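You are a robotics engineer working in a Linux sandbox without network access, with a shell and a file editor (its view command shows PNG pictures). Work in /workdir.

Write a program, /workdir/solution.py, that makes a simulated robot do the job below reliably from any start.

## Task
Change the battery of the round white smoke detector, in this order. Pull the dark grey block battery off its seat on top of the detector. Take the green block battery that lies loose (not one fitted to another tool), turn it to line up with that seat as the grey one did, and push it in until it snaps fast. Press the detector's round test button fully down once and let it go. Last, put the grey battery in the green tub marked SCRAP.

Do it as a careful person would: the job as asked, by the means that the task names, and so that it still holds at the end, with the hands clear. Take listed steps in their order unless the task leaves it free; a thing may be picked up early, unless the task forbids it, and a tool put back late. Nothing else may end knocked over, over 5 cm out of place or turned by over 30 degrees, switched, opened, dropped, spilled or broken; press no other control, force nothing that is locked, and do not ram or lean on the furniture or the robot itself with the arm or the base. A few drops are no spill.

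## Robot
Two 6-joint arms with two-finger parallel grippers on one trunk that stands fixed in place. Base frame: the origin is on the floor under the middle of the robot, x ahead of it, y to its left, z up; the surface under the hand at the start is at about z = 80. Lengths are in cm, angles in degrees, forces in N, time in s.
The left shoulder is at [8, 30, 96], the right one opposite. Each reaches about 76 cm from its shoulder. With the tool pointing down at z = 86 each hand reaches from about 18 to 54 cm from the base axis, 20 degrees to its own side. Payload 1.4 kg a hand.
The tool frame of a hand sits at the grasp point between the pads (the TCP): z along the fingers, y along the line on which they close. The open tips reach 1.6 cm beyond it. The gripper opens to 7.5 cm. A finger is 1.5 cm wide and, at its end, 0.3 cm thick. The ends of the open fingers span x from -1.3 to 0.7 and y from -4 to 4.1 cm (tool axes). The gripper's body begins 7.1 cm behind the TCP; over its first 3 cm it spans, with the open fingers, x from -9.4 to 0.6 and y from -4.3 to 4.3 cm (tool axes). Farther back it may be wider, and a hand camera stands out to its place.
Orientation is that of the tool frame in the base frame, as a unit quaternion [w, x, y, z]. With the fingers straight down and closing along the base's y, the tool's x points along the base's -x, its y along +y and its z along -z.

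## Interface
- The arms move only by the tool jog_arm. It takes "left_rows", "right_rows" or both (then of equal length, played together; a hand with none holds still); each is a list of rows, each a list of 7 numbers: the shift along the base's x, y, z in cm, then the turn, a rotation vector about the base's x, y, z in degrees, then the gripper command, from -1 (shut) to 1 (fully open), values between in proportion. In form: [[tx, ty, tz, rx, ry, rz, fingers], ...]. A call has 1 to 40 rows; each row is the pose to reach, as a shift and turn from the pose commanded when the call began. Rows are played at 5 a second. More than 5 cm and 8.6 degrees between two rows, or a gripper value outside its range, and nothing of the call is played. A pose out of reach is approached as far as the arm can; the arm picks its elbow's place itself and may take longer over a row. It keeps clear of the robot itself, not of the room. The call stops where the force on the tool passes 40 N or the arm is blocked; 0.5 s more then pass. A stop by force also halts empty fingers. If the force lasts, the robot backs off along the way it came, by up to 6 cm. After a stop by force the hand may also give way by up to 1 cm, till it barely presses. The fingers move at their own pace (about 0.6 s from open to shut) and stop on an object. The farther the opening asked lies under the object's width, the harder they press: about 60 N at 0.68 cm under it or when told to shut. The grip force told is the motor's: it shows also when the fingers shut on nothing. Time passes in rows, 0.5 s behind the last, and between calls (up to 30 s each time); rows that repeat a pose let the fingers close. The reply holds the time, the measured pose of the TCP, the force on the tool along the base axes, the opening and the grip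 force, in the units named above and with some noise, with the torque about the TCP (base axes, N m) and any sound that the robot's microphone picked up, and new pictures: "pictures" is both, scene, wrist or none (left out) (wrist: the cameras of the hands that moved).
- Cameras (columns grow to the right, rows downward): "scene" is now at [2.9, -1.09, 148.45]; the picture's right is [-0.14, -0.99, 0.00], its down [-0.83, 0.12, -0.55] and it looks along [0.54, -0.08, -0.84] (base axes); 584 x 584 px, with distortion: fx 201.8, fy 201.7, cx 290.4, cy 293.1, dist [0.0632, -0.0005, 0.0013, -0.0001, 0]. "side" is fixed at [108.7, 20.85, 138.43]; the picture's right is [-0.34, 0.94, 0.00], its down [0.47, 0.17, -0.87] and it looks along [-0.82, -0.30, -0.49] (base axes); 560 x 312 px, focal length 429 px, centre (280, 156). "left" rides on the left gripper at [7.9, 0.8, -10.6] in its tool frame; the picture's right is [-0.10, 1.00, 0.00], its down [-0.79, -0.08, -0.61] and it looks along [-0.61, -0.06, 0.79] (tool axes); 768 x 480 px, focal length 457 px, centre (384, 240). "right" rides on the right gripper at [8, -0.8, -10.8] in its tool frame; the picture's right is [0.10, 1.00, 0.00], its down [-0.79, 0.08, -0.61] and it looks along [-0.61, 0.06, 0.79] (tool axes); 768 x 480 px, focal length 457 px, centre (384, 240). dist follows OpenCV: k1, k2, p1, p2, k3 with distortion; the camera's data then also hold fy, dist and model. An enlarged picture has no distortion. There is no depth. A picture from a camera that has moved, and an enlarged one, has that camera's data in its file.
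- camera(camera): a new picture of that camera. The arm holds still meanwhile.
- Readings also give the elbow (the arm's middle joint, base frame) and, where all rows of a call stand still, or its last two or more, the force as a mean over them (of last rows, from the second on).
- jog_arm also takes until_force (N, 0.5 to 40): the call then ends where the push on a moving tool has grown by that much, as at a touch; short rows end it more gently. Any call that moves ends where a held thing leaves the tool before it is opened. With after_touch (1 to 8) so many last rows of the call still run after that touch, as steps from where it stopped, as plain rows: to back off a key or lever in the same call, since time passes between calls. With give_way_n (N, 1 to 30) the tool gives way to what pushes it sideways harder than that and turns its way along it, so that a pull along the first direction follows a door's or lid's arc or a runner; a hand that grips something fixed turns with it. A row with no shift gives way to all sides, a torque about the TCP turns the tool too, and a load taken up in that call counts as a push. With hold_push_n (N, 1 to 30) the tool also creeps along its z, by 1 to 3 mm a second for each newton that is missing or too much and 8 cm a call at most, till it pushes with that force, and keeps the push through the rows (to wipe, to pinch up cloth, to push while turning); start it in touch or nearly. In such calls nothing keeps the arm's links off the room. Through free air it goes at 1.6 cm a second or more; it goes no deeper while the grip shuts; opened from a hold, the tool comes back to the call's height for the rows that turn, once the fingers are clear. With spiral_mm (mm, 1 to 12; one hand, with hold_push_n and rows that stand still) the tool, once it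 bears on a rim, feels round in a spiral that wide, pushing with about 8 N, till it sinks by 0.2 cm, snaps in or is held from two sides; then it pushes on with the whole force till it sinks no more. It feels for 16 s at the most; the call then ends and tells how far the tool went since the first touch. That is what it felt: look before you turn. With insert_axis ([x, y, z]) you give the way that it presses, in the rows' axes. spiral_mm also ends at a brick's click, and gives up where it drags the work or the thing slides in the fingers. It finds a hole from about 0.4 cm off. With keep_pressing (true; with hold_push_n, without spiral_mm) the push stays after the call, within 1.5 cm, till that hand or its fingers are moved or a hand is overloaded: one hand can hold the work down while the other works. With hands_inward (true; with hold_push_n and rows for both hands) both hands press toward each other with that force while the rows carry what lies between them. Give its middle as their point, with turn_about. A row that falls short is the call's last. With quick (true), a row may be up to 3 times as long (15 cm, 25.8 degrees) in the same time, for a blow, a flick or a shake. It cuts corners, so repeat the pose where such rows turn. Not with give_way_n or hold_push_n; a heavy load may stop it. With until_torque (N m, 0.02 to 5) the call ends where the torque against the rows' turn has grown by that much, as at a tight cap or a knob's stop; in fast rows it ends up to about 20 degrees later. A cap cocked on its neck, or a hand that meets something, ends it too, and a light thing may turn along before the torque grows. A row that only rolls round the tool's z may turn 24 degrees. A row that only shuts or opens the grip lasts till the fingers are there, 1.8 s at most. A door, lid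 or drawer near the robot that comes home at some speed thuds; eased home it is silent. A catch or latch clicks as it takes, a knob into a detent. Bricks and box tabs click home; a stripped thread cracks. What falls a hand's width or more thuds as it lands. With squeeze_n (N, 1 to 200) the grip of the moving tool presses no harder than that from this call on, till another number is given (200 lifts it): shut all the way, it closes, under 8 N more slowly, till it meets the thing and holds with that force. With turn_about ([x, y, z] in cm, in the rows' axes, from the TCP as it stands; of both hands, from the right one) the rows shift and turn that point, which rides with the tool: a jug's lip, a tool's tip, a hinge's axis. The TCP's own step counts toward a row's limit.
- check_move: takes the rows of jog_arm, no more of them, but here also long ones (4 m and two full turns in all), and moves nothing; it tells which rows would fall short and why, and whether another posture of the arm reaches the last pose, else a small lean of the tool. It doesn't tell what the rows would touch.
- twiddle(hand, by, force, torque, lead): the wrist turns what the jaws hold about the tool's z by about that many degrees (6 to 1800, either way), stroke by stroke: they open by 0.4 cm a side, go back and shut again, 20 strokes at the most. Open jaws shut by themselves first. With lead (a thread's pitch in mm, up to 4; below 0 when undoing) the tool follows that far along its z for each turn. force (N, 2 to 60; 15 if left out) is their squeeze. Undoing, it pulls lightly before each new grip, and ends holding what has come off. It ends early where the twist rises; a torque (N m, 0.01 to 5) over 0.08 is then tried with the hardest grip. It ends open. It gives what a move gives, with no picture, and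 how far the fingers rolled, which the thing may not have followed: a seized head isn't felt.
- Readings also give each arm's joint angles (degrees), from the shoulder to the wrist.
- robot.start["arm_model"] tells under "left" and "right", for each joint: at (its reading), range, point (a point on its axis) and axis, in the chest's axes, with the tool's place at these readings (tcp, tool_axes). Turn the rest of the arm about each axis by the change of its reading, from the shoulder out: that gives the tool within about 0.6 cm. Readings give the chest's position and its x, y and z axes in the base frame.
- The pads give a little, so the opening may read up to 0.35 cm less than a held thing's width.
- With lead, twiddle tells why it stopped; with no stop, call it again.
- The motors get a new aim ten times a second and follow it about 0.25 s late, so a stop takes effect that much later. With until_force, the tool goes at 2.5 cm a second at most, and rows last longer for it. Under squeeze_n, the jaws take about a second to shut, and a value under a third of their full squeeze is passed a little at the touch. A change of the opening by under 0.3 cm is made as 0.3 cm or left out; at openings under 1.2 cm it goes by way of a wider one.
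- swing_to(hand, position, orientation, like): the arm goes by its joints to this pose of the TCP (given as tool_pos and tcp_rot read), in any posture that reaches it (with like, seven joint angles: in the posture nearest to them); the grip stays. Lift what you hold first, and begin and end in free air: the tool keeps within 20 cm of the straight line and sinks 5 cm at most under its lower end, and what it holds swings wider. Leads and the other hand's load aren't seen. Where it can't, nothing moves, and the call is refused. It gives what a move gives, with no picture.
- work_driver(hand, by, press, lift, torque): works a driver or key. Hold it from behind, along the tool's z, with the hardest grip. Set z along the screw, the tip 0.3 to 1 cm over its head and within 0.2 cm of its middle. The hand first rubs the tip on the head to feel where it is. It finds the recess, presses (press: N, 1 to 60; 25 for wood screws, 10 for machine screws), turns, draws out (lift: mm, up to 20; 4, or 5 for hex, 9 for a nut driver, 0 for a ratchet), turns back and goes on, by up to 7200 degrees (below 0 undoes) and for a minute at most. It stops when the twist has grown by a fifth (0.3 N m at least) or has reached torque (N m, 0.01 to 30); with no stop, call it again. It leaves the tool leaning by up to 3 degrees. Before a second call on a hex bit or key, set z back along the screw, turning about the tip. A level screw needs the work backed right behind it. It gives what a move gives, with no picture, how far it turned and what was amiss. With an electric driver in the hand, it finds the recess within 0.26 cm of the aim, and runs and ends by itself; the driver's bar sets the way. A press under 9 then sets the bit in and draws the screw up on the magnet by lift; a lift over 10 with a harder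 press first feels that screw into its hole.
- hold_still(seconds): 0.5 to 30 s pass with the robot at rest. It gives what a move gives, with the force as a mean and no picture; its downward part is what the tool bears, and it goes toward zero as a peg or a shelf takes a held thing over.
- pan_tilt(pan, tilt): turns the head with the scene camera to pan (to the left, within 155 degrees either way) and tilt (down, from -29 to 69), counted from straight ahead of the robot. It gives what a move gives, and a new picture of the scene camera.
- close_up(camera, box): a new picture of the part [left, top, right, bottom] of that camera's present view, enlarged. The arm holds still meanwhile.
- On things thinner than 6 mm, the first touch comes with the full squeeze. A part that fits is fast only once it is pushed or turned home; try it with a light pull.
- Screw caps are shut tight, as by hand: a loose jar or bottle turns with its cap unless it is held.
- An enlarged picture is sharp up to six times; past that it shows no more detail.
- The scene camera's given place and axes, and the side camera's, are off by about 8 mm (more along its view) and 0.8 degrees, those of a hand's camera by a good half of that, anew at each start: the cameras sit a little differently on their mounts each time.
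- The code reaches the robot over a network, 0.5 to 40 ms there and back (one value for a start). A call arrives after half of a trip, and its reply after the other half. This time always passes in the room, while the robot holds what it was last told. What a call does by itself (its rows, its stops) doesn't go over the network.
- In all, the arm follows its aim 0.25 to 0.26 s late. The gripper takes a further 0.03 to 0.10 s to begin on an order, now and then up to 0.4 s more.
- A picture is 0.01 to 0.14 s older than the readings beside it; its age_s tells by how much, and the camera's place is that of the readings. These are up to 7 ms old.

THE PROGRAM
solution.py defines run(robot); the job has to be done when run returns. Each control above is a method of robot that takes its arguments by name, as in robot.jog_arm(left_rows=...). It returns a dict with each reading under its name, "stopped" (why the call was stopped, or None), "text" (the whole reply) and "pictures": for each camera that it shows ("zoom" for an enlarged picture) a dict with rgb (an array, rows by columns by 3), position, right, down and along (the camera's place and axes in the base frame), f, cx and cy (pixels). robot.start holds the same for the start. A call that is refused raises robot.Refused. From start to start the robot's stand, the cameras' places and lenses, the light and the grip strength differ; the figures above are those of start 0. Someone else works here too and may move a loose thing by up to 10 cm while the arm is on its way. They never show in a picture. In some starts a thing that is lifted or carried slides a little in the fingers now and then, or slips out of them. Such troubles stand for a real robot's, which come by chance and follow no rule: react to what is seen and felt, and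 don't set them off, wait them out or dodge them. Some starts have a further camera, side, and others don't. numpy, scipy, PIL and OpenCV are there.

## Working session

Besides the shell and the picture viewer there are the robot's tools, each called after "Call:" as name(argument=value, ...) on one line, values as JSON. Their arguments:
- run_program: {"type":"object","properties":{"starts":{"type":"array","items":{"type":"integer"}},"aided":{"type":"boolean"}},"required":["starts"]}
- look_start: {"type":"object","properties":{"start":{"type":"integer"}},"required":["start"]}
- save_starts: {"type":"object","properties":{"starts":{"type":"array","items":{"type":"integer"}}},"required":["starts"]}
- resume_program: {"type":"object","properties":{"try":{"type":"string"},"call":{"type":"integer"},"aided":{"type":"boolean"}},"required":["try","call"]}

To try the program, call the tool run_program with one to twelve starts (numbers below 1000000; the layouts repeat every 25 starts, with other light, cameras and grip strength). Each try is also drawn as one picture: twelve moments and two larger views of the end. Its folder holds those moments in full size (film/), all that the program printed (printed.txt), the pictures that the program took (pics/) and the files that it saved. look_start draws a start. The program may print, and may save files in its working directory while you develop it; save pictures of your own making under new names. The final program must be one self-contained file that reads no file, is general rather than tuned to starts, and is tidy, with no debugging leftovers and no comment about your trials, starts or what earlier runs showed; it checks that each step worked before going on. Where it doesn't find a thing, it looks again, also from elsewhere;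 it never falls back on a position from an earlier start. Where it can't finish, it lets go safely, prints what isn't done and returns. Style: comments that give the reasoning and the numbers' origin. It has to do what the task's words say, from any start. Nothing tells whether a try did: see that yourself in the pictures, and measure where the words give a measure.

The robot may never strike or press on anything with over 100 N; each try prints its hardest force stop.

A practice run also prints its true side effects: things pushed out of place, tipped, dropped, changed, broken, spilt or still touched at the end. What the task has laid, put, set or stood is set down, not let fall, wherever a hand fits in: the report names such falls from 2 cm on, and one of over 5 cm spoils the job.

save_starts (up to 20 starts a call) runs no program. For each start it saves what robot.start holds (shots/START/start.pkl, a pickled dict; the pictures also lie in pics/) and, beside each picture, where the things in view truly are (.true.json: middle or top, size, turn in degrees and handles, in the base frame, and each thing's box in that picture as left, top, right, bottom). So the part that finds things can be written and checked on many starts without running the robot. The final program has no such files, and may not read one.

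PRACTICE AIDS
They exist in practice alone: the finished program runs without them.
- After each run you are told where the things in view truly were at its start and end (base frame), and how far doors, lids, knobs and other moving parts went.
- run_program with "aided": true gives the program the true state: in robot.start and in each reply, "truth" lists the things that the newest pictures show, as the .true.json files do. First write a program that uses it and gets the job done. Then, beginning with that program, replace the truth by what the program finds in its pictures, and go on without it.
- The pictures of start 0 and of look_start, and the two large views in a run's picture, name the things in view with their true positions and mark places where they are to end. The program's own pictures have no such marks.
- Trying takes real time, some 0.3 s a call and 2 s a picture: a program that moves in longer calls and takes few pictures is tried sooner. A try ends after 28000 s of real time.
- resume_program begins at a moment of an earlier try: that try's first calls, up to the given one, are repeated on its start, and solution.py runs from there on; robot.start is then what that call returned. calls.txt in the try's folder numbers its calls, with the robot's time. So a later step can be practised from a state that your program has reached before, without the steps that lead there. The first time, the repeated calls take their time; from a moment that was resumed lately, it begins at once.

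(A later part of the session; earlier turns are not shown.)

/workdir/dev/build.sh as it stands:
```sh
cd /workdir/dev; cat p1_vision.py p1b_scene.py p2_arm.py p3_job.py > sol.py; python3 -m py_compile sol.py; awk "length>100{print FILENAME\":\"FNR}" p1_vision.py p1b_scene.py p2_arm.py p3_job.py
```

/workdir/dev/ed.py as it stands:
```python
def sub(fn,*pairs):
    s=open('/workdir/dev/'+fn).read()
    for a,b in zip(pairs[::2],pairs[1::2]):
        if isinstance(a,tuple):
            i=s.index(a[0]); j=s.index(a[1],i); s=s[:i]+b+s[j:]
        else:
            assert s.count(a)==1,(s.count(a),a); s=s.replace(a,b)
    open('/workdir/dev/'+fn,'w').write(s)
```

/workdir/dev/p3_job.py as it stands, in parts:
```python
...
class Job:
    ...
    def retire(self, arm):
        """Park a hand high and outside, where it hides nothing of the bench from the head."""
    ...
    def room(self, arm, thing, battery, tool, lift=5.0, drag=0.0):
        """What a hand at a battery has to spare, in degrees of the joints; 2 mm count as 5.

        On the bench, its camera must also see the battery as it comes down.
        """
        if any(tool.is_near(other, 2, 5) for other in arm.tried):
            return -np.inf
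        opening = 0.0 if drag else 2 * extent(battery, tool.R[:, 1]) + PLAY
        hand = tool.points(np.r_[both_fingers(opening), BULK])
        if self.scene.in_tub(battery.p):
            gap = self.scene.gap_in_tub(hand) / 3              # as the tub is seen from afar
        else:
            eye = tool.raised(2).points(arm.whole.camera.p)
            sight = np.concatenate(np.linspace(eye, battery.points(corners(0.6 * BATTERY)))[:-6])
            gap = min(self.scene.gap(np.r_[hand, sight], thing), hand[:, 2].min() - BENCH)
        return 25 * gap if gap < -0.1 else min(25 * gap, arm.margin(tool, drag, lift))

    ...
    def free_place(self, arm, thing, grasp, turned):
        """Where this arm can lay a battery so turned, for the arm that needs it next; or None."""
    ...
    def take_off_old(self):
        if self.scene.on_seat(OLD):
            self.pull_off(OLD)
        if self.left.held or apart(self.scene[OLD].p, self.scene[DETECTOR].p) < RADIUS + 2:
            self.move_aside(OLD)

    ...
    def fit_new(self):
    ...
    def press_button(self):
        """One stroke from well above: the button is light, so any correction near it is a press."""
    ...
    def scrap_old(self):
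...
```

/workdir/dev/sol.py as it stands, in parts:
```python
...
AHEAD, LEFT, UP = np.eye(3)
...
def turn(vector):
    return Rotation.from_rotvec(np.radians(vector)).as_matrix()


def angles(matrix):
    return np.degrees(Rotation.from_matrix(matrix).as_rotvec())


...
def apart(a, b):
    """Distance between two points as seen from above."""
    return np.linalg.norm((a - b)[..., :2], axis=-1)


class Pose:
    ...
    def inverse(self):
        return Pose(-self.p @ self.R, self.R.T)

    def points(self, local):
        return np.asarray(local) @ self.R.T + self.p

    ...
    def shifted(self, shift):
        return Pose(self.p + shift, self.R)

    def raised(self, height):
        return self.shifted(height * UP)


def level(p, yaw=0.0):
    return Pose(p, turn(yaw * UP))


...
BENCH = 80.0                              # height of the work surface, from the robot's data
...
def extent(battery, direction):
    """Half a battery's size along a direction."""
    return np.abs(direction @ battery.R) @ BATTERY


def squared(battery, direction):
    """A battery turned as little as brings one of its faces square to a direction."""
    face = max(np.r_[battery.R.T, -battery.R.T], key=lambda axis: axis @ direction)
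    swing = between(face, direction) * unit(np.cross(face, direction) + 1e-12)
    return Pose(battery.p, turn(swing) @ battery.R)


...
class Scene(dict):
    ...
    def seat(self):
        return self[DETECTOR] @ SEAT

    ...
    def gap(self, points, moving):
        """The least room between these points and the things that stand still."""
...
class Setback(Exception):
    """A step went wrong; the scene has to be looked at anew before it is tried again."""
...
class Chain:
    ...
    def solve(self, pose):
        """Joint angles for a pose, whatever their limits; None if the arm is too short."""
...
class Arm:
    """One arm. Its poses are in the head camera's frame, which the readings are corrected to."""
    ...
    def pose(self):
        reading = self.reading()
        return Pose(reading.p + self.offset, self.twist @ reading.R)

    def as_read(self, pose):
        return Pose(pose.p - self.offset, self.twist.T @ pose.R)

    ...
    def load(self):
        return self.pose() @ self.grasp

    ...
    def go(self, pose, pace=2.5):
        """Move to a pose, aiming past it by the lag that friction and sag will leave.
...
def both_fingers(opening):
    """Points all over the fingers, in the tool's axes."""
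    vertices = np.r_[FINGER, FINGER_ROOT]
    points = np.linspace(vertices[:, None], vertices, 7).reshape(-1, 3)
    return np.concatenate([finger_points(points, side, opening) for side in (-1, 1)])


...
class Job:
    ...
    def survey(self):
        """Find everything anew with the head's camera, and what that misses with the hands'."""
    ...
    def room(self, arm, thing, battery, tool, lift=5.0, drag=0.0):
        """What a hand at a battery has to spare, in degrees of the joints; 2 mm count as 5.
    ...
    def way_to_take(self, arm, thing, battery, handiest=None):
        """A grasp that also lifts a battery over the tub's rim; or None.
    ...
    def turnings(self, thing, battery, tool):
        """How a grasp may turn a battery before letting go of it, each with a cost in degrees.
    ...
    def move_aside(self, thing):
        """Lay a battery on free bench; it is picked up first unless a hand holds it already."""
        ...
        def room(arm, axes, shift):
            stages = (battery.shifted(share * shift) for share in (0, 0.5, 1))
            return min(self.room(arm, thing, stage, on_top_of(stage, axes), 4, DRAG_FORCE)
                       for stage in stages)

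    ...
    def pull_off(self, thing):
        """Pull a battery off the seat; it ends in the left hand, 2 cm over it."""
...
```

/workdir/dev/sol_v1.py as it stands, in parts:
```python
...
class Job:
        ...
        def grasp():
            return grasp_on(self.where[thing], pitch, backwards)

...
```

```bash
cd /workdir; cat dev/wrap.py; cat dev/off.py; cat dev/normal.py; cat runs/065_start98/pics/008_zoom.json | head -40; ls shots | tr '\n' ' '
```

```text
"""dev wrapper: logs to log.txt, saves overlays"""
import sys, time, traceback, pickle, os; sys.path.insert(0,'/workdir/dev')
import numpy as np, cv2, sol as S, dbg
np.set_printoptions(precision=2,suppress=True,linewidth=220)
TM={}; LOG=None; N=[0]; J=[None]; T={}; CALLS=[0]; LINK=[None]; KEEP=[]
def log(*a): print(*a,file=LOG,flush=True)
def hook(cls,name,after=None,before=None):
    f=getattr(cls,name)
    def g(*a,**k):
        if before: before(*a,**k)
        r=f(*a,**k)
        if after: after(r,*a,**k)
        return r
    setattr(cls,name,g)
def clock(): return f"[{CALLS[0]} t{LINK[0].readings['clock'] if LINK[0] else 0:.0f}]"
def on_call(r,self,control,**k):
    LINK[0]=self
    CALLS[0]+=1; TM[control]=TM.get(control,0)+time.time()-TM['t']; TM['n'+control]=TM.get('n'+control,0)+1
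    for t in r.get('truth',[]) or []: T[t['name']]=t
    for n in ('left','right'):
        if n+'_rows' in k and n+'_joint angles' in r and r[n+'_joint angles'][3]<42: log(clock(),'    elbow',n,r[n+'_joint angles'][3],r[n+'_tool_pos'],len(k[n+'_rows']))
    for l in r.get('text','').split('\n'):
        if l.startswith('heard') or 'out of reach' in l or 'short by' in l: log(clock(),l)
    if r.get('stopped'): log(clock(),'STOPPED',r['stopped'])
def tr(n):
    t=T.get(n); return f"{t['centre']} y{t['yaw']} t{t['tilt']}" if t else ''
NAMES={'the smoke detector':'smoke detector','the grey battery':'grey block battery','the green battery':'green block battery','the scrap tub':'green offcut tub'}
def save(view,thing,pose):
    N[0]+=1; cv2.imwrite(f'o{N[0]:03d}.jpg',dbg.overlay(S,view,[(thing,pose)])); return f'o{N[0]:03d}'
def ps(p): return f"{p.p} {S.angles(p.R).round(1)}"
def on_locate(r,view,thing,guess,spread,radius): log(clock(),'  locate',thing.name[4:],f'{r.share:.2f}/{r.shown:.2f}',ps(r.pose),'d',(r.pose-guess).round(1),'| true',tr(NAMES[thing.name]),save(view,thing,r.pose))
def on_above(r,self,view,thing,point): log(clock(),'  above',thing.name[4:],f'{r.share:.2f}/{r.shown:.2f}',ps(r.pose),'| true',tr(NAMES[thing.name]),save(view,thing,r.pose))
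def on_arm(tag):
    def f(r,arm,*a,**k):
        tgt=a[0] if a and isinstance(a[0],S.Pose) else None
        e='' if tgt is None else ((arm.reading()-tgt) if tag=='push' else (arm.pose()-tgt))
        log(clock(),'  ',tag,arm.name[0],[x for x in a if np.isscalar(x)],arm.pose().p,'err',e,'F',arm.link.readings[arm.name+'_contact_force'],'w',arm.width())
    return f
def on_miss(r,job,arm):
    g,d=T.get('green block battery'),T.get('smoke detector'); t=''
    if g and d:
        D=S.level(d['centre'],d['yaw']); tm=D.local(np.array(g['centre']))-[0,2,3.95-(d['centre'][2]-80)]
        t=f"true {D.R@tm} yaw {g['yaw']-d['yaw']:.1f} tilt {g['tilt']}"
    log(clock(),'  MISS',r,t)
def show(x):
    if isinstance(x,S.Pose): return ps(x)
    if isinstance(x,S.Way): return tuple(x)
    return getattr(x,'name',None) or x
STEPS=('survey','pin_detector','pull_off','move_aside','take','push_home','fit_new','press_button','scrap_old','pick','close_on','peer_into_tub','seek','carry','release','let_go','drag_clear','pry_clear')
def install():
    hook(S.Link,'call',on_call,lambda *a,**k: TM.__setitem__('t',time.time())); hook(S,'locate',on_locate); hook(S.Scene,'fit_near',on_above)
    for n in ('settle','touch_down','push','fingers'): hook(S.Arm,n,on_arm(n))
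    f0=S.Arm.settle
    def st(arm,pose,*a,**k):
        try: return f0(arm,pose,*a,**k)
        except S.Setback:
            log(clock(),'   FAILED settle',arm.name[0],arm.pose().p,'err',arm.pose()-pose,'F',arm.link.readings[arm.name+'_contact_force']); raise
    S.Arm.settle=st
    hook(S.Arm,'take_in',lambda r,a,p: a.width()>7.4 and log(clock(),'  mount',a.name,f'{a.mount.share:.2f}',ps(a.mount.pose)))
    hook(S.Arm,'align',lambda r,a,*x: log(clock(),'    align',a.name,a.offset,S.angles(a.twist).round(1)))
    def sc(s,v,p):
        if s.lettering is None or S.unit(v.camera.p-p.p)@p.R[:,2]<.35: return '-'
        t=S.top_strip(v,p,2.1,.7); return f"{cv2.matchTemplate(t,s.lettering,cv2.TM_CCOEFF_NORMED).max():.2f}*{t.std()/s.lettering.std():.2f}"
    hook(S.Scene,'oriented',lambda r,s,v,b: log(clock(),'    oriented',ps(r),[sc(s,v,r@f) for f in S.FLIPS]))
    hook(S.Scene,'find_in_tub',lambda r,s,v: log(clock(),'    find_in_tub',r,s[S.OLD].p if r else '',tr('grey block battery')))
    hook(S.Scene,'free_floor',lambda r,*a: log(clock(),'    free_floor',r))
    hook(S.Job,'miss',on_miss)
    hook(S.Job,'travel',lambda r,j,a,p,*x: p.p[2]>99.5 and log(clock(),'    parklag',a.name,np.linalg.norm(a.aim.p-a.reading().p).round(2)))
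    hook(S.Job,'drag_plan',lambda r,*a: log(clock(),'    drag_plan',r[0].name,S.bearing(S.Pose(R=r[1])).round(),S.between(r[1][:,2],-S.UP).round(),r[2]))
    hook(S.Job,'pry_plan',lambda r,*a: log(clock(),'    pry_plan y',r[:,1],'z',r[:,2]))
    hook(S.Job,'__init__',before=lambda j,r: J.__setitem__(0,j))
    for n in STEPS: hook(S.Job,n,before=lambda j,*a,n=n,**k: log(clock(),n,[show(x) for x in a]))
    S.print=lambda *a: (print(*a),log(clock(),'>>',*a))
def run(robot,main=None):
    global LOG
    LOG=open('log.txt','w'); install(); t=time.time()
    try: (main or S.run)(robot)
    except Exception:
        log(traceback.format_exc()); raise
    finally: log(clock(),'END real',round(time.time()-t),{k:round(v) for k,v in TM.items() if k!='t'})

def resumed(robot,start,opening=(7.5,7.5),mounts=None):
    """a Job on a resumed try"""
    s0=pickle.load(open(f'/workdir/shots/{start}/start.pkl','rb'))
    st=dict(robot.start)
    if 'left_tool_pos' not in st: st=dict(robot.hold_still(seconds=0.5))
    class Fake:
        def __getattr__(s,n): return s0 if n=='start' else getattr(robot,n)
    j=S.Job(Fake())
    j.link.readings={**s0,**st}
    for arm,o in zip(j.arms,opening): arm.aim=arm.reading(); arm.opening=o
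    return j

def letter(j):
    """take the print from the parked grey battery"""
    j.survey(); p=j.scene[S.OLD]; v=j.head.look(p.p+S.corners(np.array([11.,15,1])))
    j.scene.lettering=S.top_strip(v,S.nearest_flip(p,j.scene.seat()),1.75,.4)
"""offline Job for planner tests"""
import sys,pickle; sys.path.insert(0,'/workdir/dev')
import numpy as np, sol as S
np.set_printoptions(precision=2,suppress=True,linewidth=200)
LAY=[(50,10),(50,0),(45,5),(50,5)]
def job(lay,start=0):
    class R: pass
    r=R(); r.start=pickle.load(open(f'/workdir/shots/{start}/start.pkl','rb'))
    j=S.Job.__new__(S.Job); j.link=S.Link(r); j.arms=j.left,j.right=S.Arm(j.link,'left'),S.Arm(j.link,'right')
    j.scene=S.Scene(); d=np.array((*LAY[lay],80.)); j.front=d[0]-8
    j.scene[S.DETECTOR]=S.level(d); j.scene[S.SCRAP]=S.level(d+(2,-28,3.5)); j.scene[S.NEW]=j.scene.seat(); j.scene[S.OLD]=S.level(d+(-1,-10,.85))
    j.snapped=j.pressed=True; j.scrapped=False
    return j,d
import sys; sys.path.insert(0,'/workdir/dev')
from wrap import run, S
S.SETBACKS=6
{"position": [3.22, -0.02, 148.72], "right": [-0.0022, -1.0, 0.0], "down": [-0.8181, 0.0018, -0.5751], "along": [0.5751, -0.0012, -0.8181], "f": 1200.2, "cx": 365.3, "cy": 284.0, "age_s": 0.046}0 1 10 11 12 13 14 15 16 17 18 19 2 20 21 22 23 24 25 26 27 28 29 3 30 31 32 33 34 35 36 37 38 39 4 5 55 6 7 8 9 
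```

```bash
cd /workdir; cat > solution.py <<'EOF'
import sys, pickle; sys.path.insert(0,'/workdir/dev')
import wrap
from wrap import S
def main(robot):
    j=S.Job(robot); j.survey(); j.pull_off(S.OLD)
    st=dict(scene=dict(j.scene),front=j.front,readings={k:v for k,v in j.link.readings.items() if k!='pictures'},
            arms=[{k:v for k,v in a.__dict__.items() if k not in('link',)} for a in j.arms])
    pickle.dump(st,open('state.pkl','wb'))
    j.move_aside(S.OLD)
def run(robot): wrap.run(robot,main)
EOF
```

```text
(no output)
```

Call:
run_program(starts=[98], aided=true)

```text
start 98: the program ran to its end; ended at 67 s after 46 calls; force stops 0; side effects: none; picture: runs/066_start98/film.png
truly, at the start (base frame, cm): smoke detector middle [50.0, 5.0, 81.5], turned 0.0 degrees; smoke detector test button middle [50.0, 2.8, 83.4], slid to -0.0 (shut 0.0, open 0.4); grey block battery middle [50.0, 7.0, 83.9], turned 0.0 degrees; green offcut tub middle [52.0, -23.0, 83.5], turned -90.0 degrees; pipe offcut middle [49.2, -26.0, 81.1], turned -81.0 degrees; pipe offcut middle [52.2, -25.9, 81.1], turned -63.0 degrees; pipe offcut middle [49.2, -19.0, 81.1], turned -90.0 degrees; green block battery middle [50.0, 18.0, 80.8], turned 0.0 degrees; pipe offcut middle [52.2, -18.9, 81.1], turned -72.0 degrees; pipe offcut middle [55.2, -18.9, 81.1], turned -54.0 degrees; fixing batten middle [68.0, 32.0, 82.2], turned -90.0 degrees; skirting sample middle [67.5, -21.0, 85.9], turned -90.0 degrees; oak moulding middle [67.0, -44.0, 84.0], turned -90.0 degrees; proud nail middle [68.0, 7.0, 87.3], slid to 0.0 (shut 0.0, open 1.6); stud offcut middle [68.0, 7.0, 83.1], turned -90.0 degrees; claw hammer middle [80.8, 26.3, 81.6], turned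 -90.0 degrees
truly, at the end (base frame, cm): smoke detector middle [50.0, 5.0, 81.5], turned 0.0 degrees; smoke detector test button middle [50.0, 2.8, 83.4], slid to -0.0 (shut 0.0, open 0.4); grey block battery middle [44.7, -5.2, 80.8], turned 0.0 degrees; green offcut tub middle [52.0, -23.0, 83.5], turned -90.0 degrees; pipe offcut middle [49.2, -19.0, 81.1], turned -90.0 degrees; pipe offcut middle [52.2, -18.9, 81.1], turned -72.0 degrees; pipe offcut middle [55.2, -18.9, 81.1], turned -54.0 degrees; pipe offcut middle [49.2, -26.0, 81.1], turned -81.0 degrees; pipe offcut middle [52.2, -25.9, 81.1], turned -63.0 degrees; green block battery middle [50.0, 18.0, 80.8], turned 0.0 degrees; stud offcut middle [68.0, 7.0, 83.1], turned -90.0 degrees; proud nail middle [68.0, 7.0, 87.3], slid to 0.0 (shut 0.0, open 1.6); skirting sample middle [67.5, -21.0, 85.9], turned -90.0 degrees; dark floorboard offcut middle [80.0, -7.0, 81.1], turned -90.0 degrees; sunk screw head middle [68.0, 22.0, 84.4], turned to -0.0 degrees (shut 0.0, open 360.0); oak moulding middle [67.0, -44.0, 84.0], turned -90.0 degrees
truly, parts that move: smoke detector test button slides from 0 (shut) to 4 (open) mm: -0 at the start, -0 to -0 on the way, -0 at the end; proud nail slides from 0 (shut) to 16 (open) mm: 0 at the start, 0 to 0 on the way, 0 at the end; fluted dowel slides from 0 (shut) to 25 (open) mm: 0 at the start, 0 to 0 on the way, 0 at the end; left screw head turns from 0 (shut) to 360 (open) degrees: -0 at the start, -0 to -0 on the way, -0 at the end; middle screw head turns from 0 (shut) to 360 (open) degrees: -0 at the start, -0 to -0 on the way, -0 at the end; sunk screw head turns from 0 (shut) to 360 (open) degrees: -0 at the start, -0 to -0 on the way, -0 at the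 end; left screw slides from 0 (shut) to 22 (open) mm: -0 at the start, -0 to -0 on the way, -0 at the end; middle screw slides from 0 (shut) to 22 (open) mm: -0 at the start, -0 to -0 on the way, -0 at the end
```

```bash
cd /workdir; cut -c1-230 runs/066_start98/log.txt; cat > /tmp/t.py <<'EOF'
import sys,pickle; sys.path.insert(0,'/workdir/dev')
import numpy as np, sol as S, off, time
st=pickle.load(open('/workdir/runs/066_start98/state.pkl','rb'))
j,d=off.job(3)
j.scene.update(st['scene']); j.front=st['front']; j.link.readings=st['readings']
for a,s in zip(j.arms,st['arms']): a.__dict__.update(s)
for k,v in j.scene.items(): print(k.name,v.p,S.angles(v.R))
arm=j.left; battery=arm.load(); tool=arm.pose(); grasp=tool.inverse()@battery
print(arm.grasp.p,S.angles(arm.grasp.R))
for cost,turned in sorted(j.turnings(S.OLD,battery,tool),key=lambda x:x[0])[:5]:
    det=j.scene[S.DETECTOR].p
    pts=[np.array([j.front+x,det[1]+y,80]) for x in range(0,10,3) for y in range(-16,21,3)]
    print(cost)
    for p in sorted(pts,key=lambda p:S.apart(p,det+(-5,-10,0)))[:8]:
        place=turned.shifted(p+S.extent(turned,S.UP)*S.UP); rest=S.squared(place,S.UP)
        hand=(place@grasp.inverse()).points(np.r_[S.both_fingers(4),S.BULK])
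        print('  ',p,round(j.scene.gap(p,S.OLD),2),round(j.room(arm,S.OLD,place,place@grasp.inverse()),1),'lowest',round(hand[:,2].min()-80,2),j.way_to_take(j.right,S.OLD,rest,4))
EOF
python3 /tmp/t.py
```

```text
[0 t0]   mount left 0.99 [-0.59 -0.47  0.34] [ 0.9 -0.8  1.2]
[0 t0]   mount right 0.95 [ 0.69 -0.05 -0.58] [-0.3  0.1  0.2]
[1 t2] survey []
[3 t4]     parklag left 0.56
[5 t8]     parklag right 0.52
[7 t8]   above smoke detector 0.89/1.00 [51.15  4.49 80.  ] [ 0.   0.  -0.3] | true [50.0, 5.0, 81.5] y0.0 t0 o001
[8 t8]   above scrap tub 1.00/1.00 [ 52.9  -23.22  83.5 ] [ 0.   0.  -0.3] | true [52.0, -23.0, 83.5] y-90.0 t0 o002
[9 t8]   above grey battery 1.00/1.00 [51.16  6.45 83.85] [-0.   0.  -0.3] | true [50.0, 7.0, 83.9] y0.0 t0 o003
[10 t8]   above green battery 0.94/1.00 [51.2  17.38 80.85] [0.  0.  0.5] | true [50.0, 18.0, 80.8] y0.0 t0 o004
[10 t8]     oriented [51.2  17.38 80.85] [0.  0.  0.5] ['0.97*0.75', '0.80*0.75', '-', '-']
[10 t8] pull_off ['the grey battery']
[10 t8] pin_detector []
[12 t17]   mount right 0.95 [ 0.69 -0.05 -0.58] [-0.3  0.1  0.2]
[12 t17]   locate smoke detector 0.85/0.81 [50.36  5.72 80.71] [ 0.8 -2.1 -1. ] d [-0.8  1.2  0.7  0.8 -2.1 -0.7] | true [50.0, 5.0, 81.5] y0.0 t0 o005
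[12 t17]     align right [ 1.19 -1.21 -0.36] [-0.8  2.1  0.7]
[15 t22]   locate smoke detector 0.77/0.74 [51.17  4.23 79.92] [-0.2  0.9 -0.6] d [ 0.  -0.3 -0.1 -0.2  0.9 -0.3] | true [50.0, 5.0, 81.5] y0.0 t0 o006
[15 t22]     align right [ 1.09 -1.23 -0.34] [-0.6  1.2  0.7]
[16 t23]    settle r [0.15] [47.5   2.71 84.86] err [-0.01 -0.   -0.15  0.03 -0.13  0.04] F [-1.5, -0.6, 2.3] w 0.0
[19 t26]    touch_down r [] [47.77  2.93 84.37] err [ 0.26  0.22  0.06  0.86 -0.71  0.15] F [-2.4, 0.0, 2.8] w 0.0
[20 t29]    push r [14.0] [47.53  2.9  83.93] err [-0.24 -0.03 -0.44 -0.7   0.62 -0.21] F [0.5, -0.9, 11.3] w 0.0
[22 t32]   mount left 0.99 [-0.59 -0.47  0.34] [ 0.9 -0.8  1.2]
[22 t32]   locate smoke detector 0.74/0.91 [49.64  5.53 78.94] [ 1.1  3.2 -1.6] d [-1.5  1.3 -1.1  1.2  3.2 -1. ] | true [50.0, 5.0, 81.5] y0.0 t0 o007
[22 t32]     align left [ 0.93 -1.21  0.62] [-1.2 -3.2  1. ]
[23 t35]    settle l [0.2, 1.5] [50.86  6.04 87.28] err [ 0.08 -0.16  0.    0.02 -0.09  0.13] F [-7.1, 3.1, 0.2] w 4.0
[24 t35]   locate grey battery 0.92/1.00 [51.32  6.38 83.93] [-0.5  0.8 -0.6] d [ 0.1  0.2  0.1 -0.5  0.8  0. ] | true [50.0, 7.0, 83.9] y0.0 t0 o008
[24 t35] close_on ['left', 'the grey battery', (1, 1, 25, 0)]
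[25 t36]    settle l [0.12] [50.9   6.47 85.03] err [-0.01  0.08 -0.13  0.1   0.35 -0.24] F [-1.3, -0.7, 0.7] w 4.0
[26 t38]    fingers l [0.0] [50.91  6.46 85.02] err  F [-0.9, -0.2, 0.4] w 2.5
[27 t39]    push l [-4] [50.94  6.41 85.07] err [ 0.03 -0.05  0.05 -0.11 -0.11 -0.02] F [-2.1, 0.7, -4.2] w 2.5
[28 t40]    push l [-6] [50.97  6.42 85.11] err [ 0.06 -0.04  0.09 -0.12 -0.22 -0.02] F [3.1, -1.6, -4.3] w 2.5
[29 t42] heard: pop
[29 t42]    push l [-8] [52.07  5.87 87.03] err [ 1.16 -0.59  2.01 -1.92 -3.48 -0.04] F [-0.5, -0.6, -2.6] w 2.59
[31 t45]    push r [0] [47.68  2.96 84.52] err [-0.09  0.03  0.15  0.28  0.23  0.  ] F [3.4, 1.9, 0.2] w 0.0
[34 t52]     parklag right 0.67
[34 t52] move_aside ['the grey battery']
[34 t52] carry ['left', '[46.15 -5.77 80.85] [ 0.  -0.  -0.7]']
[38 t58]    settle l [0.15] [45.68 -5.67 84.2 ] err [-0.05  0.09  0.05 -0.18  0.   -0.01] F [0.4, -0.2, 1.4] w 2.5
[43 t63]    touch_down l [] [45.58 -5.7  82.31] err [-0.15  0.06  0.36  0.24  0.47  0.21] F [7.1, -5.5, 5.2] w 2.5
[43 t63] release ['left']
[45 t65]    fingers l [3.9] [45.62 -5.66 82.23] err  F [1.9, -1.6, 1.0] w 3.91
[46 t67] END real 192 {'pan_tilt': 4, 'npan_tilt': 1, 'jog_arm': 156, 'njog_arm': 36, 'close_up': 16, 'nclose_up': 5, 'camera': 7, 'ncamera': 4}
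the smoke detector [51.17  4.23 80.  ] [ 0.    0.   -0.65]
the scrap tub [ 52.9  -23.22  83.5 ] [ 0.    0.   -0.28]
the green battery [51.2  17.38 80.85] [0.   0.   0.47]
the grey battery [51.32  6.38 83.93] [ 0.    0.   -0.63]
[ 0.08 -0.    1.18] [   0.   -155.36   -0.  ]
0.0
   [46.15 -5.77 80.  ] 5.69 6.7 lowest 0.27 Way(axis=1, sign=1, pitch=22, roll=0)
   [49.15 -5.77 80.  ] 4.7 2.6 lowest 0.27 Way(axis=1, sign=1, pitch=22, roll=0)
   [46.15 -8.77 80.  ] 4.22 2.5 lowest 0.27 Way(axis=1, sign=1, pitch=22, roll=0)
   [46.15 -2.77 80.  ] 3.11 6.7 lowest 0.27 Way(axis=1, sign=1, pitch=22, roll=0)
   [43.15 -5.77 80.  ] 7.21 6.7 lowest 0.27 Way(axis=1, sign=1, pitch=22, roll=0)
   [49.15 -8.77 80.  ] 4.24 -inf lowest 0.27 Way(axis=1, sign=1, pitch=30, roll=0)
   [49.15 -2.77 80.  ] 1.79 -12.6 lowest 0.27 None
   [43.15 -8.77 80.  ] 4.21 6.7 lowest 0.27 Way(axis=1, sign=1, pitch=22, roll=0)
1.5
   [46.15 -5.77 80.  ] 5.69 6.7 lowest 0.27 Way(axis=1, sign=1, pitch=22, roll=0)
   [49.15 -5.77 80.  ] 4.7 5.0 lowest 0.27 Way(axis=1, sign=1, pitch=22, roll=0)
   [46.15 -8.77 80.  ] 4.22 5.1 lowest 0.27 Way(axis=1, sign=1, pitch=22, roll=0)
   [46.15 -2.77 80.  ] 3.11 6.7 lowest 0.27 Way(axis=1, sign=1, pitch=22, roll=0)
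   [43.15 -5.77 80.  ] 7.21 6.7 lowest 0.27 Way(axis=1, sign=1, pitch=22, roll=0)
   [49.15 -8.77 80.  ] 4.24 -inf lowest 0.27 Way(axis=1, sign=1, pitch=22, roll=0)
   [49.15 -2.77 80.  ] 1.79 -18.2 lowest 0.27 None
   [43.15 -8.77 80.  ] 4.21 6.7 lowest 0.27 Way(axis=1, sign=1, pitch=22, roll=0)
1.5
   [46.15 -5.77 80.  ] 5.69 4.8 lowest 0.27 Way(axis=1, sign=1, pitch=22, roll=0)
   [49.15 -5.77 80.  ] 4.7 -inf lowest 0.27 Way(axis=1, sign=1, pitch=22, roll=0)
   [46.15 -8.77 80.  ] 4.22 -inf lowest 0.27 Way(axis=1, sign=1, pitch=22, roll=0)
   [46.15 -2.77 80.  ] 3.11 6.7 lowest 0.27 Way(axis=1, sign=1, pitch=22, roll=0)
   [43.15 -5.77 80.  ] 7.21 6.7 lowest 0.27 Way(axis=1, sign=1, pitch=22, roll=0)
   [49.15 -8.77 80.  ] 4.24 -16.9 lowest 0.27 None
   [49.15 -2.77 80.  ] 1.79 -11.8 lowest 0.27 None
   [43.15 -8.77 80.  ] 4.21 4.0 lowest 0.27 Way(axis=1, sign=1, pitch=22, roll=0)
3.0
   [46.15 -5.77 80.  ] 5.69 6.7 lowest 0.27 Way(axis=1, sign=1, pitch=22, roll=0)
   [49.15 -5.77 80.  ] 4.7 5.9 lowest 0.27 Way(axis=1, sign=1, pitch=22, roll=0)
   [46.15 -8.77 80.  ] 4.22 6.3 lowest 0.27 Way(axis=1, sign=1, pitch=22, roll=0)
   [46.15 -2.77 80.  ] 3.11 6.7 lowest 0.27 Way(axis=1, sign=1, pitch=22, roll=0)
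   [43.15 -5.77 80.  ] 7.21 6.7 lowest 0.27 Way(axis=1, sign=1, pitch=22, roll=0)
   [49.15 -8.77 80.  ] 4.24 -0.2 lowest 0.27 Way(axis=1, sign=1, pitch=22, roll=0)
   [49.15 -2.77 80.  ] 1.79 -24.5 lowest 0.27 None
   [43.15 -8.77 80.  ] 4.21 6.7 lowest 0.27 Way(axis=1, sign=1, pitch=22, roll=0)
3.0
   [46.15 -5.77 80.  ] 5.69 -inf lowest 0.27 Way(axis=1, sign=1, pitch=22, roll=0)
   [49.15 -5.77 80.  ] 4.7 -inf lowest 0.27 Way(axis=1, sign=1, pitch=22, roll=0)
   [46.15 -8.77 80.  ] 4.22 -inf lowest 0.27 Way(axis=1, sign=1, pitch=40, roll=0)
   [46.15 -2.77 80.  ] 3.11 6.0 lowest 0.27 Way(axis=1, sign=1, pitch=22, roll=0)
   [43.15 -5.77 80.  ] 7.21 5.6 lowest 0.27 Way(axis=1, sign=1, pitch=22, roll=0)
   [49.15 -8.77 80.  ] 4.24 -23.6 lowest 0.27 None
   [49.15 -2.77 80.  ] 1.79 -10.3 lowest 0.27 None
   [43.15 -8.77 80.  ] 4.21 -inf lowest 0.27 Way(axis=1, sign=1, pitch=22, roll=0)
```

```bash
cd /workdir/dev; cat > /tmp/t.py <<'EOF'
import sys,pickle; sys.path.insert(0,'/workdir/dev')
import numpy as np, sol as S, off, time
st=pickle.load(open('/workdir/runs/066_start98/state.pkl','rb'))
for low in (0,0.1,0.2,0.4,0.6,0.8):
    j,d=off.job(3)
    j.scene.update(st['scene']); j.front=st['front']; j.link.readings=st['readings']
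    for a,s in zip(j.arms,st['arms']): a.__dict__.update(s)
    arm=j.left
    arm.grasp=arm.pose().inverse()@arm.load().raised(low)
    battery=arm.load(); tool=arm.pose(); grasp=tool.inverse()@battery
    r=None
    for cost,turned in sorted(j.turnings(S.OLD,battery,tool),key=lambda x:x[0]):
        r=j.free_place(arm,S.OLD,grasp,turned)
        if r: break
    print(low, r and r.p)
EOF
python3 /tmp/t.py
cat > /tmp/e.py <<'EOF'
from ed import sub
sub('p3_job.py','''            gap = min(self.scene.gap(np.r_[hand, sight], thing), hand[:, 2].min() - BENCH)
''','''            ground = BENCH - 0.6 * bool(arm.held)              # a deep grasp may set down tips first
            gap = min(self.scene.gap(np.r_[hand, sight], thing), hand[:, 2].min() - ground)
''')
EOF
PYTHONPATH=. python3 /tmp/e.py; sh build.sh; python3 /tmp/t.py
```

```text
0 [46.15 -5.77 80.85]
0.1 [46.15 -5.77 80.85]
0.2 None
0.4 None
0.6 None
0.8 None
p3_job.py:268
0 [46.15 -5.77 80.85]
0.1 [46.15 -5.77 80.85]
0.2 [46.15 -5.77 80.85]
0.4 [46.15 -5.77 80.85]
0.6 [46.15 -5.77 80.85]
0.8 None
```

```bash
cd /workdir/dev; cat > /tmp/e.py <<'EOF'
from ed import sub
sub('p3_job.py','''              # a deep grasp may set down tips first''','''             # a deep grasp may land tips first''')
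EOF
PYTHONPATH=. python3 /tmp/e.py; sh build.sh; nproc
cat > t19.py <<'EOF'
"""planner Monte Carlo on a mock robot"""
import sys,pickle,time,collections,traceback; sys.path.insert(0,'/workdir/dev')
import numpy as np, sol as S, off
from multiprocessing import Pool
from scipy.spatial.transform import Rotation as Rot
def trial(seed):
    rng=np.random.default_rng(seed); lay=seed%4
    j,d=off.job(lay,seed%40); j.snapped=j.pressed=False; j.link.readings=dict(j.link.readings)
    e=np.r_[rng.normal(0,1.0),rng.normal(0,0.9),0]; yaw=rng.normal(0,.8)
    H=S.level(d+e,yaw)
    def n(s): return np.r_[rng.normal(0,s,2),0]
    j.scene[S.DETECTOR]=H; j.scene[S.SCRAP]=(H@S.level((2,-28,3.5))).shifted(n(.4)); j.scene[S.NEW]=(H@S.level((0,13,.85),rng.normal(0,1))).shifted(n(.2)); j.scene[S.OLD]=j.scene.seat()
    j.front=H.p[0]-8; j.tub_stood=j.scene[S.SCRAP].p
    err={a.name:(e+rng.normal(0,.7,3),S.turn(rng.normal(0,2.4,3))) for a in j.arms}
    notes=[]
    def setr(a,p):
        q=Rot.from_matrix(p.R).as_quat(); j.link.readings[a.name+'_tool_pos']=list(p.p); j.link.readings[a.name+'_tcp_rot']=[q[3],*q[:3]]
    low=[99]
    def command(a,aim,pace=2.5,rest=1):
        jt=a.chain.solve(aim)
        if jt is None: raise S.Setback('mock: out of reach')
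        sp=np.minimum(jt-a.chain.range[:,0],a.chain.range[:,1]-jt); sp[2]+=8
        if sp.min()<low[0]: low[0]=sp.min(); low[1:]=[[f.name for f in traceback.extract_stack()][-6:-2],int(sp.argmin())]
        a.aim=aim+np.r_[rng.normal(0,.04,2),rng.normal(0,.1),rng.normal(0,.15,3)]; setr(a,a.aim)
        j.link.readings[a.name+'_width']=2.5 if (a.opening==0 and j.closing) else a.opening
    S.Arm.command=command
    S.Arm.go=lambda a,p,pace=2.5: command(a,a.as_read(p))
    S.Arm.touch_down=lambda a,p,doubt=0: (a.go(p.raised(doubt+.7)),a.go(p))
    def push(a,anchor,f,pace=1): j.link.sounds+=['pop snap click']
    S.Arm.push=push
    def see(arm,*x):
        arm.offset=err[arm.name][0]+rng.normal(0,.2,3); arm.twist=S.turn(rng.normal(0,.5,3))@err[arm.name][1]; arm.aligned=True
    j.see_detector=see; j.see_tub=see; S.Arm.see_load=lambda a:None
    def sb(arm,t,*x): j.scene[t]=j.scene[t]+np.r_[rng.normal(0,.12,2),rng.normal(0,.12),0,0,rng.normal(0,.5)]
    j.see_battery=sb; j.survey=lambda: notes.append('survey')
    j.miss=lambda arm: arm.load()-j.scene.seat()
    j.scene.free_floor=lambda *a: np.array([3.,0,0])+n(.4); j.scene.grey_in_tub=lambda v:1
    j.closing=False; co=j.close_on
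    def close_on(*a): j.closing=True; notes.append(tuple(a[2])); co(*a)
    j.close_on=close_on
    try:
        j.take_off_old(); notes.append(tuple((j.scene[S.OLD].p-H.p).round()[:2]))
        j.fit_new(); j.press_button(); j.scrap_old()
        for a in j.arms: j.retire(a)
    except S.Setback as s:
        return seed,lay,str(s),[f.name for f in traceback.extract_tb(s.__traceback__)][1:],notes,e,low
    return seed,lay,None,None,notes,e,low
if __name__=='__main__':
    R=Pool().map(trial,range(int(sys.argv[1])))
    bad=[r for r in R if r[2]]
    print(len(bad),'of',len(R))
    for r in bad[:30]: print(r)
    print(collections.Counter((r[1],)+tuple(r[4]) for r in R).most_common(40))
    for r in sorted(R,key=lambda r:r[6][0])[:12]: print(r[0],r[1],r[6])
EOF
time OMP_NUM_THREADS=1 OPENBLAS_NUM_THREADS=1 python3 t19.py 400 2>&1 | cut -c1-2500
```

```text
2
7 of 400
(50, 2, 'the fingers did not close properly on the grey battery', ['scrap_old', 'take', 'pick', 'close_on', 'close_on'], [(1, 1, 25, 0), (np.float64(-5.0), np.float64(-10.0)), (1, 1, 22, 0), (0, -1, 0, 0)], array([ 0.49, -0.43,  0.  ]), [np.float64(6.135266379931451), ['pick', 'come_over', 'travel', 'via'], 3])
(73, 1, 'the fingers did not close properly on the grey battery', ['scrap_old', 'take', 'pick', 'close_on', 'close_on'], [(1, 1, 25, 0), (np.float64(-8.0), np.float64(-7.0)), (1, 1, 30, 0), (0, -1, 0, 0)], array([-1.09,  0.7 ,  0.  ]), [np.float64(10.90686704935517), ['pick', 'come_over', 'travel', 'via'], 3])
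(81, 1, 'the fingers did not close properly on the grey battery', ['scrap_old', 'take', 'pick', 'close_on', 'close_on'], [(1, 1, 25, 0), (np.float64(-8.0), np.float64(-10.0)), (1, 1, 22, 0), (0, -1, 0, 0)], array([0.57, 0.7 , 0.  ]), [np.float64(10.741833342942812), ['pick', 'come_over', 'travel', 'via'], 3])
(94, 2, 'the fingers did not close properly on the grey battery', ['scrap_old', 'take', 'pick', 'close_on', 'close_on'], [(1, 1, 25, 0), (np.float64(-5.0), np.float64(-10.0)), (1, 1, 22, 0), (0, -1, 0, 0)], array([1.01, 0.46, 0.  ]), [np.float64(9.87081321485661), ['pick', 'come_over', 'travel', 'via'], 3])
(115, 3, 'the fingers did not close properly on the grey battery', ['scrap_old', 'take', 'pick', 'close_on', 'close_on'], [(1, 1, 25, 0), (np.float64(-5.0), np.float64(-10.0)), (1, 1, 22, 0), (0, -1, 10, 0)], array([ 1.03, -1.77,  0.  ]), [np.float64(12.056215015957335), ['come_over', 'call_up', 'retire', 'travel'], 3])
(181, 1, 'the fingers did not close properly on the grey battery', ['scrap_old', 'take', 'pick', 'close_on', 'close_on'], [(1, 1, 25, 0), (np.float64(-8.0), np.float64(-7.0)), (1, 1, 22, 0), (0, -1, 0, 0)], array([-0.61, -1.14,  0.  ]), [np.float64(7.394157109793568), ['pick', 'come_over', 'travel', 'via'], 3])
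(208, 0, 'the fingers did not close properly on the grey battery', ['scrap_old', 'take', 'pick', 'close_on', 'close_on'], [(1, 1, 25, 0), (np.float64(-5.0), np.float64(-10.0)), (1, 1, 22, 0), (0, -1, 10, 0)], array([-0.28, -1.36,  0.  ]), [np.float64(16.88329246044087), ['pull_off', 'pin_detector', 'retire', 'travel'], 3])
[((0, (1, 1, 25, 0), (np.float64(-5.0), np.float64(-10.0)), (1, 1, 22, 0), (1, 1, 22, 0)), 95), ((2, (1, 1, 25, 0), (np.float64(-5.0), np.float64(-10.0)), (1, 1, 22, 0), (1, 1, 22, 0)), 95), ((3, (1, 1, 25, 0), (np.float64(-5.0), np.float64(-10.0)), (1, 1, 22, 0), (1, 1, 22, 0)), 94), ((1, (1, 1, 25, 0), (np.float64(-8.0), np.float64(-10.0)), (1, 1, 22, 0), (1, 1, 22, 0)), 47), ((1, (1, 1, 25, 0), (np.float64(-8.0), np.float64(-7.0)), (1, 1, 22, 0), (1, 1, 22, 0)), 20), ((1, (1, 1, 25, 0), (np.float64(-5.0), np.float64(-10.0)), (1, 1, 22, 0), (1, 1, 22, 0)), 19), ((1, (1, 1, 25, 0), (np.float64(-8.0), np.float64(-7.0)), (1, 1, 30, 0), (1, 1, 22, 0)), 8), ((3, (1, 1, 25, 0), (np.float64(-8.0), np.float64(-10.0)), (1, 1, 22, 0), (1, 1, 22, 0)), 4), ((0, (1, 1, 25, 0), (np.float64(-5.0), np.float64(-10.0)), (1, 1, 22, 0), (1, 1, 30, 0)), 4), ((2, (1, 1, 25, 0), (np.float64(-5.0), np.float64(-10.0)), (1, 1, 22, 0), (1, 1, 0, 0)), 3), ((2, (1, 1, 25, 0), (np.float64(-5.0), np.float64(-10.0)), (1, 1, 22, 0), (0, -1, 0, 0)), 2), ((1, (1, 1, 30, 0), (np.float64(-8.0), np.float64(-10.0)), (1, 1, 22, 0), (1, 1, 22, 0)), 1), ((1, (1, 1, 25, 0), (np.float64(-8.0), np.float64(-7.0)), (1, 1, 30, 0), (0, -1, 0, 0)), 1), ((1, (1, 1, 25, 0), (np.float64(-8.0), np.float64(-10.0)), (1, 1, 22, 0), (0, -1, 0, 0)), 1), ((3, (1, 1, 25, 0), (np.float64(-5.0), np.float64(-10.0)), (1, 1, 22, 0), (0, -1, 10, 0)), 1), ((1, (1, 1, 25, 0), (np.float64(-8.0), np.float64(-7.0)), (1,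 1, 22, 0), (0, -1, 0, 0)), 1), ((0, (1, 1, 25, 0), (np.float64(-5.0), np.float64(-10.0)), (1, 1, 22, 0), (0, -1, 10, 0)), 1), ((1, (1, 1, 25, 0), (np.float64(-8.0), np.float64(8.0)), (1, 1, 30, 0), (1, 1, 30, 0)), 1), ((3, (1, 1, 25, 0), (np.float64(-5.0), np.float64(-10.0)), (1, 1, 22, 0), (1, 1, 10, 0)), 1), ((1, (1, 1, 25, 0), (np.float64(-8.0), np.float64(-7.0)), (1, 1, 22, 0), (1, 1, 0, 0)), 1)]
120 0 [np.float64(0.2040279407294605), ['mapstar', 'trial', 'scrap_old', 'via'], 3]
16 0 [np.float64(0.25350484505412396), ['mapstar', 'trial', 'scrap_old', 'via'], 3]
372 0 [np.float64(0.6874134775891036), ['mapstar', 'trial', 'scrap_old', 'via'], 3]
244 0 [np.float64(0.7344009583983819), ['mapstar', 'trial', 'scrap_old', 'via'], 3]
112 0 [np.float64(1.0570111986738198), ['mapstar', 'trial', 'scrap_old', 'via'], 3]
391 3 [np.float64(1.1901298841371073), ['mapstar', 'trial', 'scrap_old', 'via'], 3]
377 1 [np.float64(1.7575169426087314), ['mapstar', 'trial', 'scrap_old', 'via'], 3]
136 0 [np.float64(1.7765378486798653), ['mapstar', 'trial', 'scrap_old', 'via'], 3]
380 0 [np.float64(1.8548108778993395), ['mapstar', 'trial', 'scrap_old', 'via'], 3]
168 0 [np.float64(2.0031588684309583), ['mapstar', 'trial', 'scrap_old', 'via'], 3]
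135 3 [np.float64(2.0151771461159314), ['mapstar', 'trial', 'scrap_old', 'via'], 3]
399 3 [np.float64(2.087837689470277), ['mapstar', 'trial', 'scrap_old', 'via'], 3]
real	1m42.415s
user	3m17.412s
sys	0m2.584s
```

```bash
cd /workdir/dev; cat > /tmp/e.py <<'EOF'
from ed import sub
sub('p3_job.py','''            ground = BENCH - 0.6 * bool(arm.held)             # a deep grasp may land tips first
''','''            # The bench is no higher than the battery seems to lie; a deep grasp may land tips first.
            ground = min(BENCH, battery.p[2] - extent(battery, UP)) - 0.6 * bool(arm.held)
''')
sub('p3_job.py','''            # The bench is no higher than the battery seems to lie; a deep grasp may land tips first.
''','''            # The bench is no higher than the battery's underside; a deep grasp may land tips first.
''')
EOF
PYTHONPATH=. python3 /tmp/e.py; sh build.sh; sed -i 's/tuple((j.scene\[S.OLD\].p-H.p).round()\[:2\])/tuple(int(v) for v in (j.scene[S.OLD].p-H.p).round()[:2])/' t19.py
time OMP_NUM_THREADS=1 OPENBLAS_NUM_THREADS=1 python3 t19.py 1200 2>&1 | cut -c1-1800 | head -14
```

```text
0 of 1200
[((2, (1, 1, 25, 0), (-5, -10), (1, 1, 22, 0), (1, 1, 22, 0)), 300), ((0, (1, 1, 25, 0), (-5, -10), (1, 1, 22, 0), (1, 1, 22, 0)), 295), ((3, (1, 1, 25, 0), (-5, -10), (1, 1, 22, 0), (1, 1, 22, 0)), 295), ((1, (1, 1, 25, 0), (-8, -10), (1, 1, 22, 0), (1, 1, 22, 0)), 156), ((1, (1, 1, 25, 0), (-8, -7), (1, 1, 22, 0), (1, 1, 22, 0)), 70), ((1, (1, 1, 25, 0), (-5, -10), (1, 1, 22, 0), (1, 1, 22, 0)), 53), ((1, (1, 1, 25, 0), (-8, -7), (1, 1, 30, 0), (1, 1, 22, 0)), 19), ((3, (1, 1, 25, 0), (-8, -10), (1, 1, 22, 0), (1, 1, 22, 0)), 5), ((0, (1, 1, 25, 0), (-5, -10), (1, 1, 22, 0), (1, 1, 30, 0)), 5), ((1, (1, 1, 30, 0), (-8, -10), (1, 1, 22, 0), (1, 1, 22, 0)), 1), ((1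, (1, 1, 25, 0), (-8, 8), (1, 1, 30, 0), (1, 1, 30, 0)), 1)]
951 3 [np.float64(0.0167663623511487), ['mapstar', 'trial', 'scrap_old', 'via'], 3]
584 0 [np.float64(0.0471821228711633), ['mapstar', 'trial', 'scrap_old', 'via'], 3]
120 0 [np.float64(0.2040279407294605), ['mapstar', 'trial', 'scrap_old', 'via'], 3]
16 0 [np.float64(0.25350484505412396), ['mapstar', 'trial', 'scrap_old', 'via'], 3]
1112 0 [np.float64(0.5177641104690878), ['mapstar', 'trial', 'scrap_old', 'via'], 3]
848 0 [np.float64(0.5524070385145876), ['mapstar', 'trial', 'scrap_old', 'via'], 3]
1073 1 [np.float64(0.6392177282704807), ['mapstar', 'trial', 'scrap_old', 'via'], 3]
372 0 [np.float64(0.6874134775891036), ['mapstar', 'trial', 'scrap_old', 'via'], 3]
840 0 [np.float64(0.6976013658183859), ['mapstar', 'trial', 'scrap_old', 'via'], 3]
244 0 [np.float64(0.7344009583983819), ['mapstar', 'trial', 'scrap_old', 'via'], 3]
704 0 [np.float64(0.7490025673265137), ['mapstar', 'trial', 'scrap_old', 'via'], 3]
440 0 [np.float64(0.8286337579241945), ['mapstar', 'trial', 'scrap_old', 'via'], 3]
real	4m48.023s
user	9m22.875s
sys	0m3.259s
```

```bash
cd /workdir
cp dev/exp_tubdrop.py solution.py; cat solution.py; sed -n '/def tub_drops/,/^def [a-z]*(/p' dev/scen.py
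```

```text
import sys; sys.path.insert(0,'/workdir/dev')
import wrap, scen
from wrap import S
def run(robot): wrap.run(robot,lambda r: scen.tub_drops(S.Job(r),3))
def tub_drops(j,n):
    rng=np.random.default_rng(int(1000*j.right.reading().p.sum())); arm=j.right
    retry(j,j.take_off_old); j.snapped=j.pressed=True
    for k in range(n):
        s=rng.uniform(0,1); x,y=np.interp(s,(0,.8,1),(-2.6,1,3)),np.interp(s,(0,.8,1),(9.3,0,0))
        def fall():
            j.take(arm,S.OLD,lambda: j.way_to_take(arm,S.OLD,j.scene[S.OLD]))
            p=j.scene[S.SCRAP]@S.Pose((x,y,0),S.pitched(S.HANDY)@arm.grasp.R)
            j.carry(arm,p); arm.held=None; arm.fingers(4.5); arm.command(arm.aim.raised(2))
        if retry(j,fall)=='fail': return
        j.scrapped=False; j.retire(arm); P=pipes(j); S.print(f'--- DROPPED at {x:.1f} {y:.1f}',wrap.tr('grey block battery')); log('PIPES',P)
        if retry(j,j.scrap_old,8)=='fail': return
        j.retire(arm); P=pipes(j); S.print('--- OK',wrap.tr('grey block battery')); log('PIPES',P)
```

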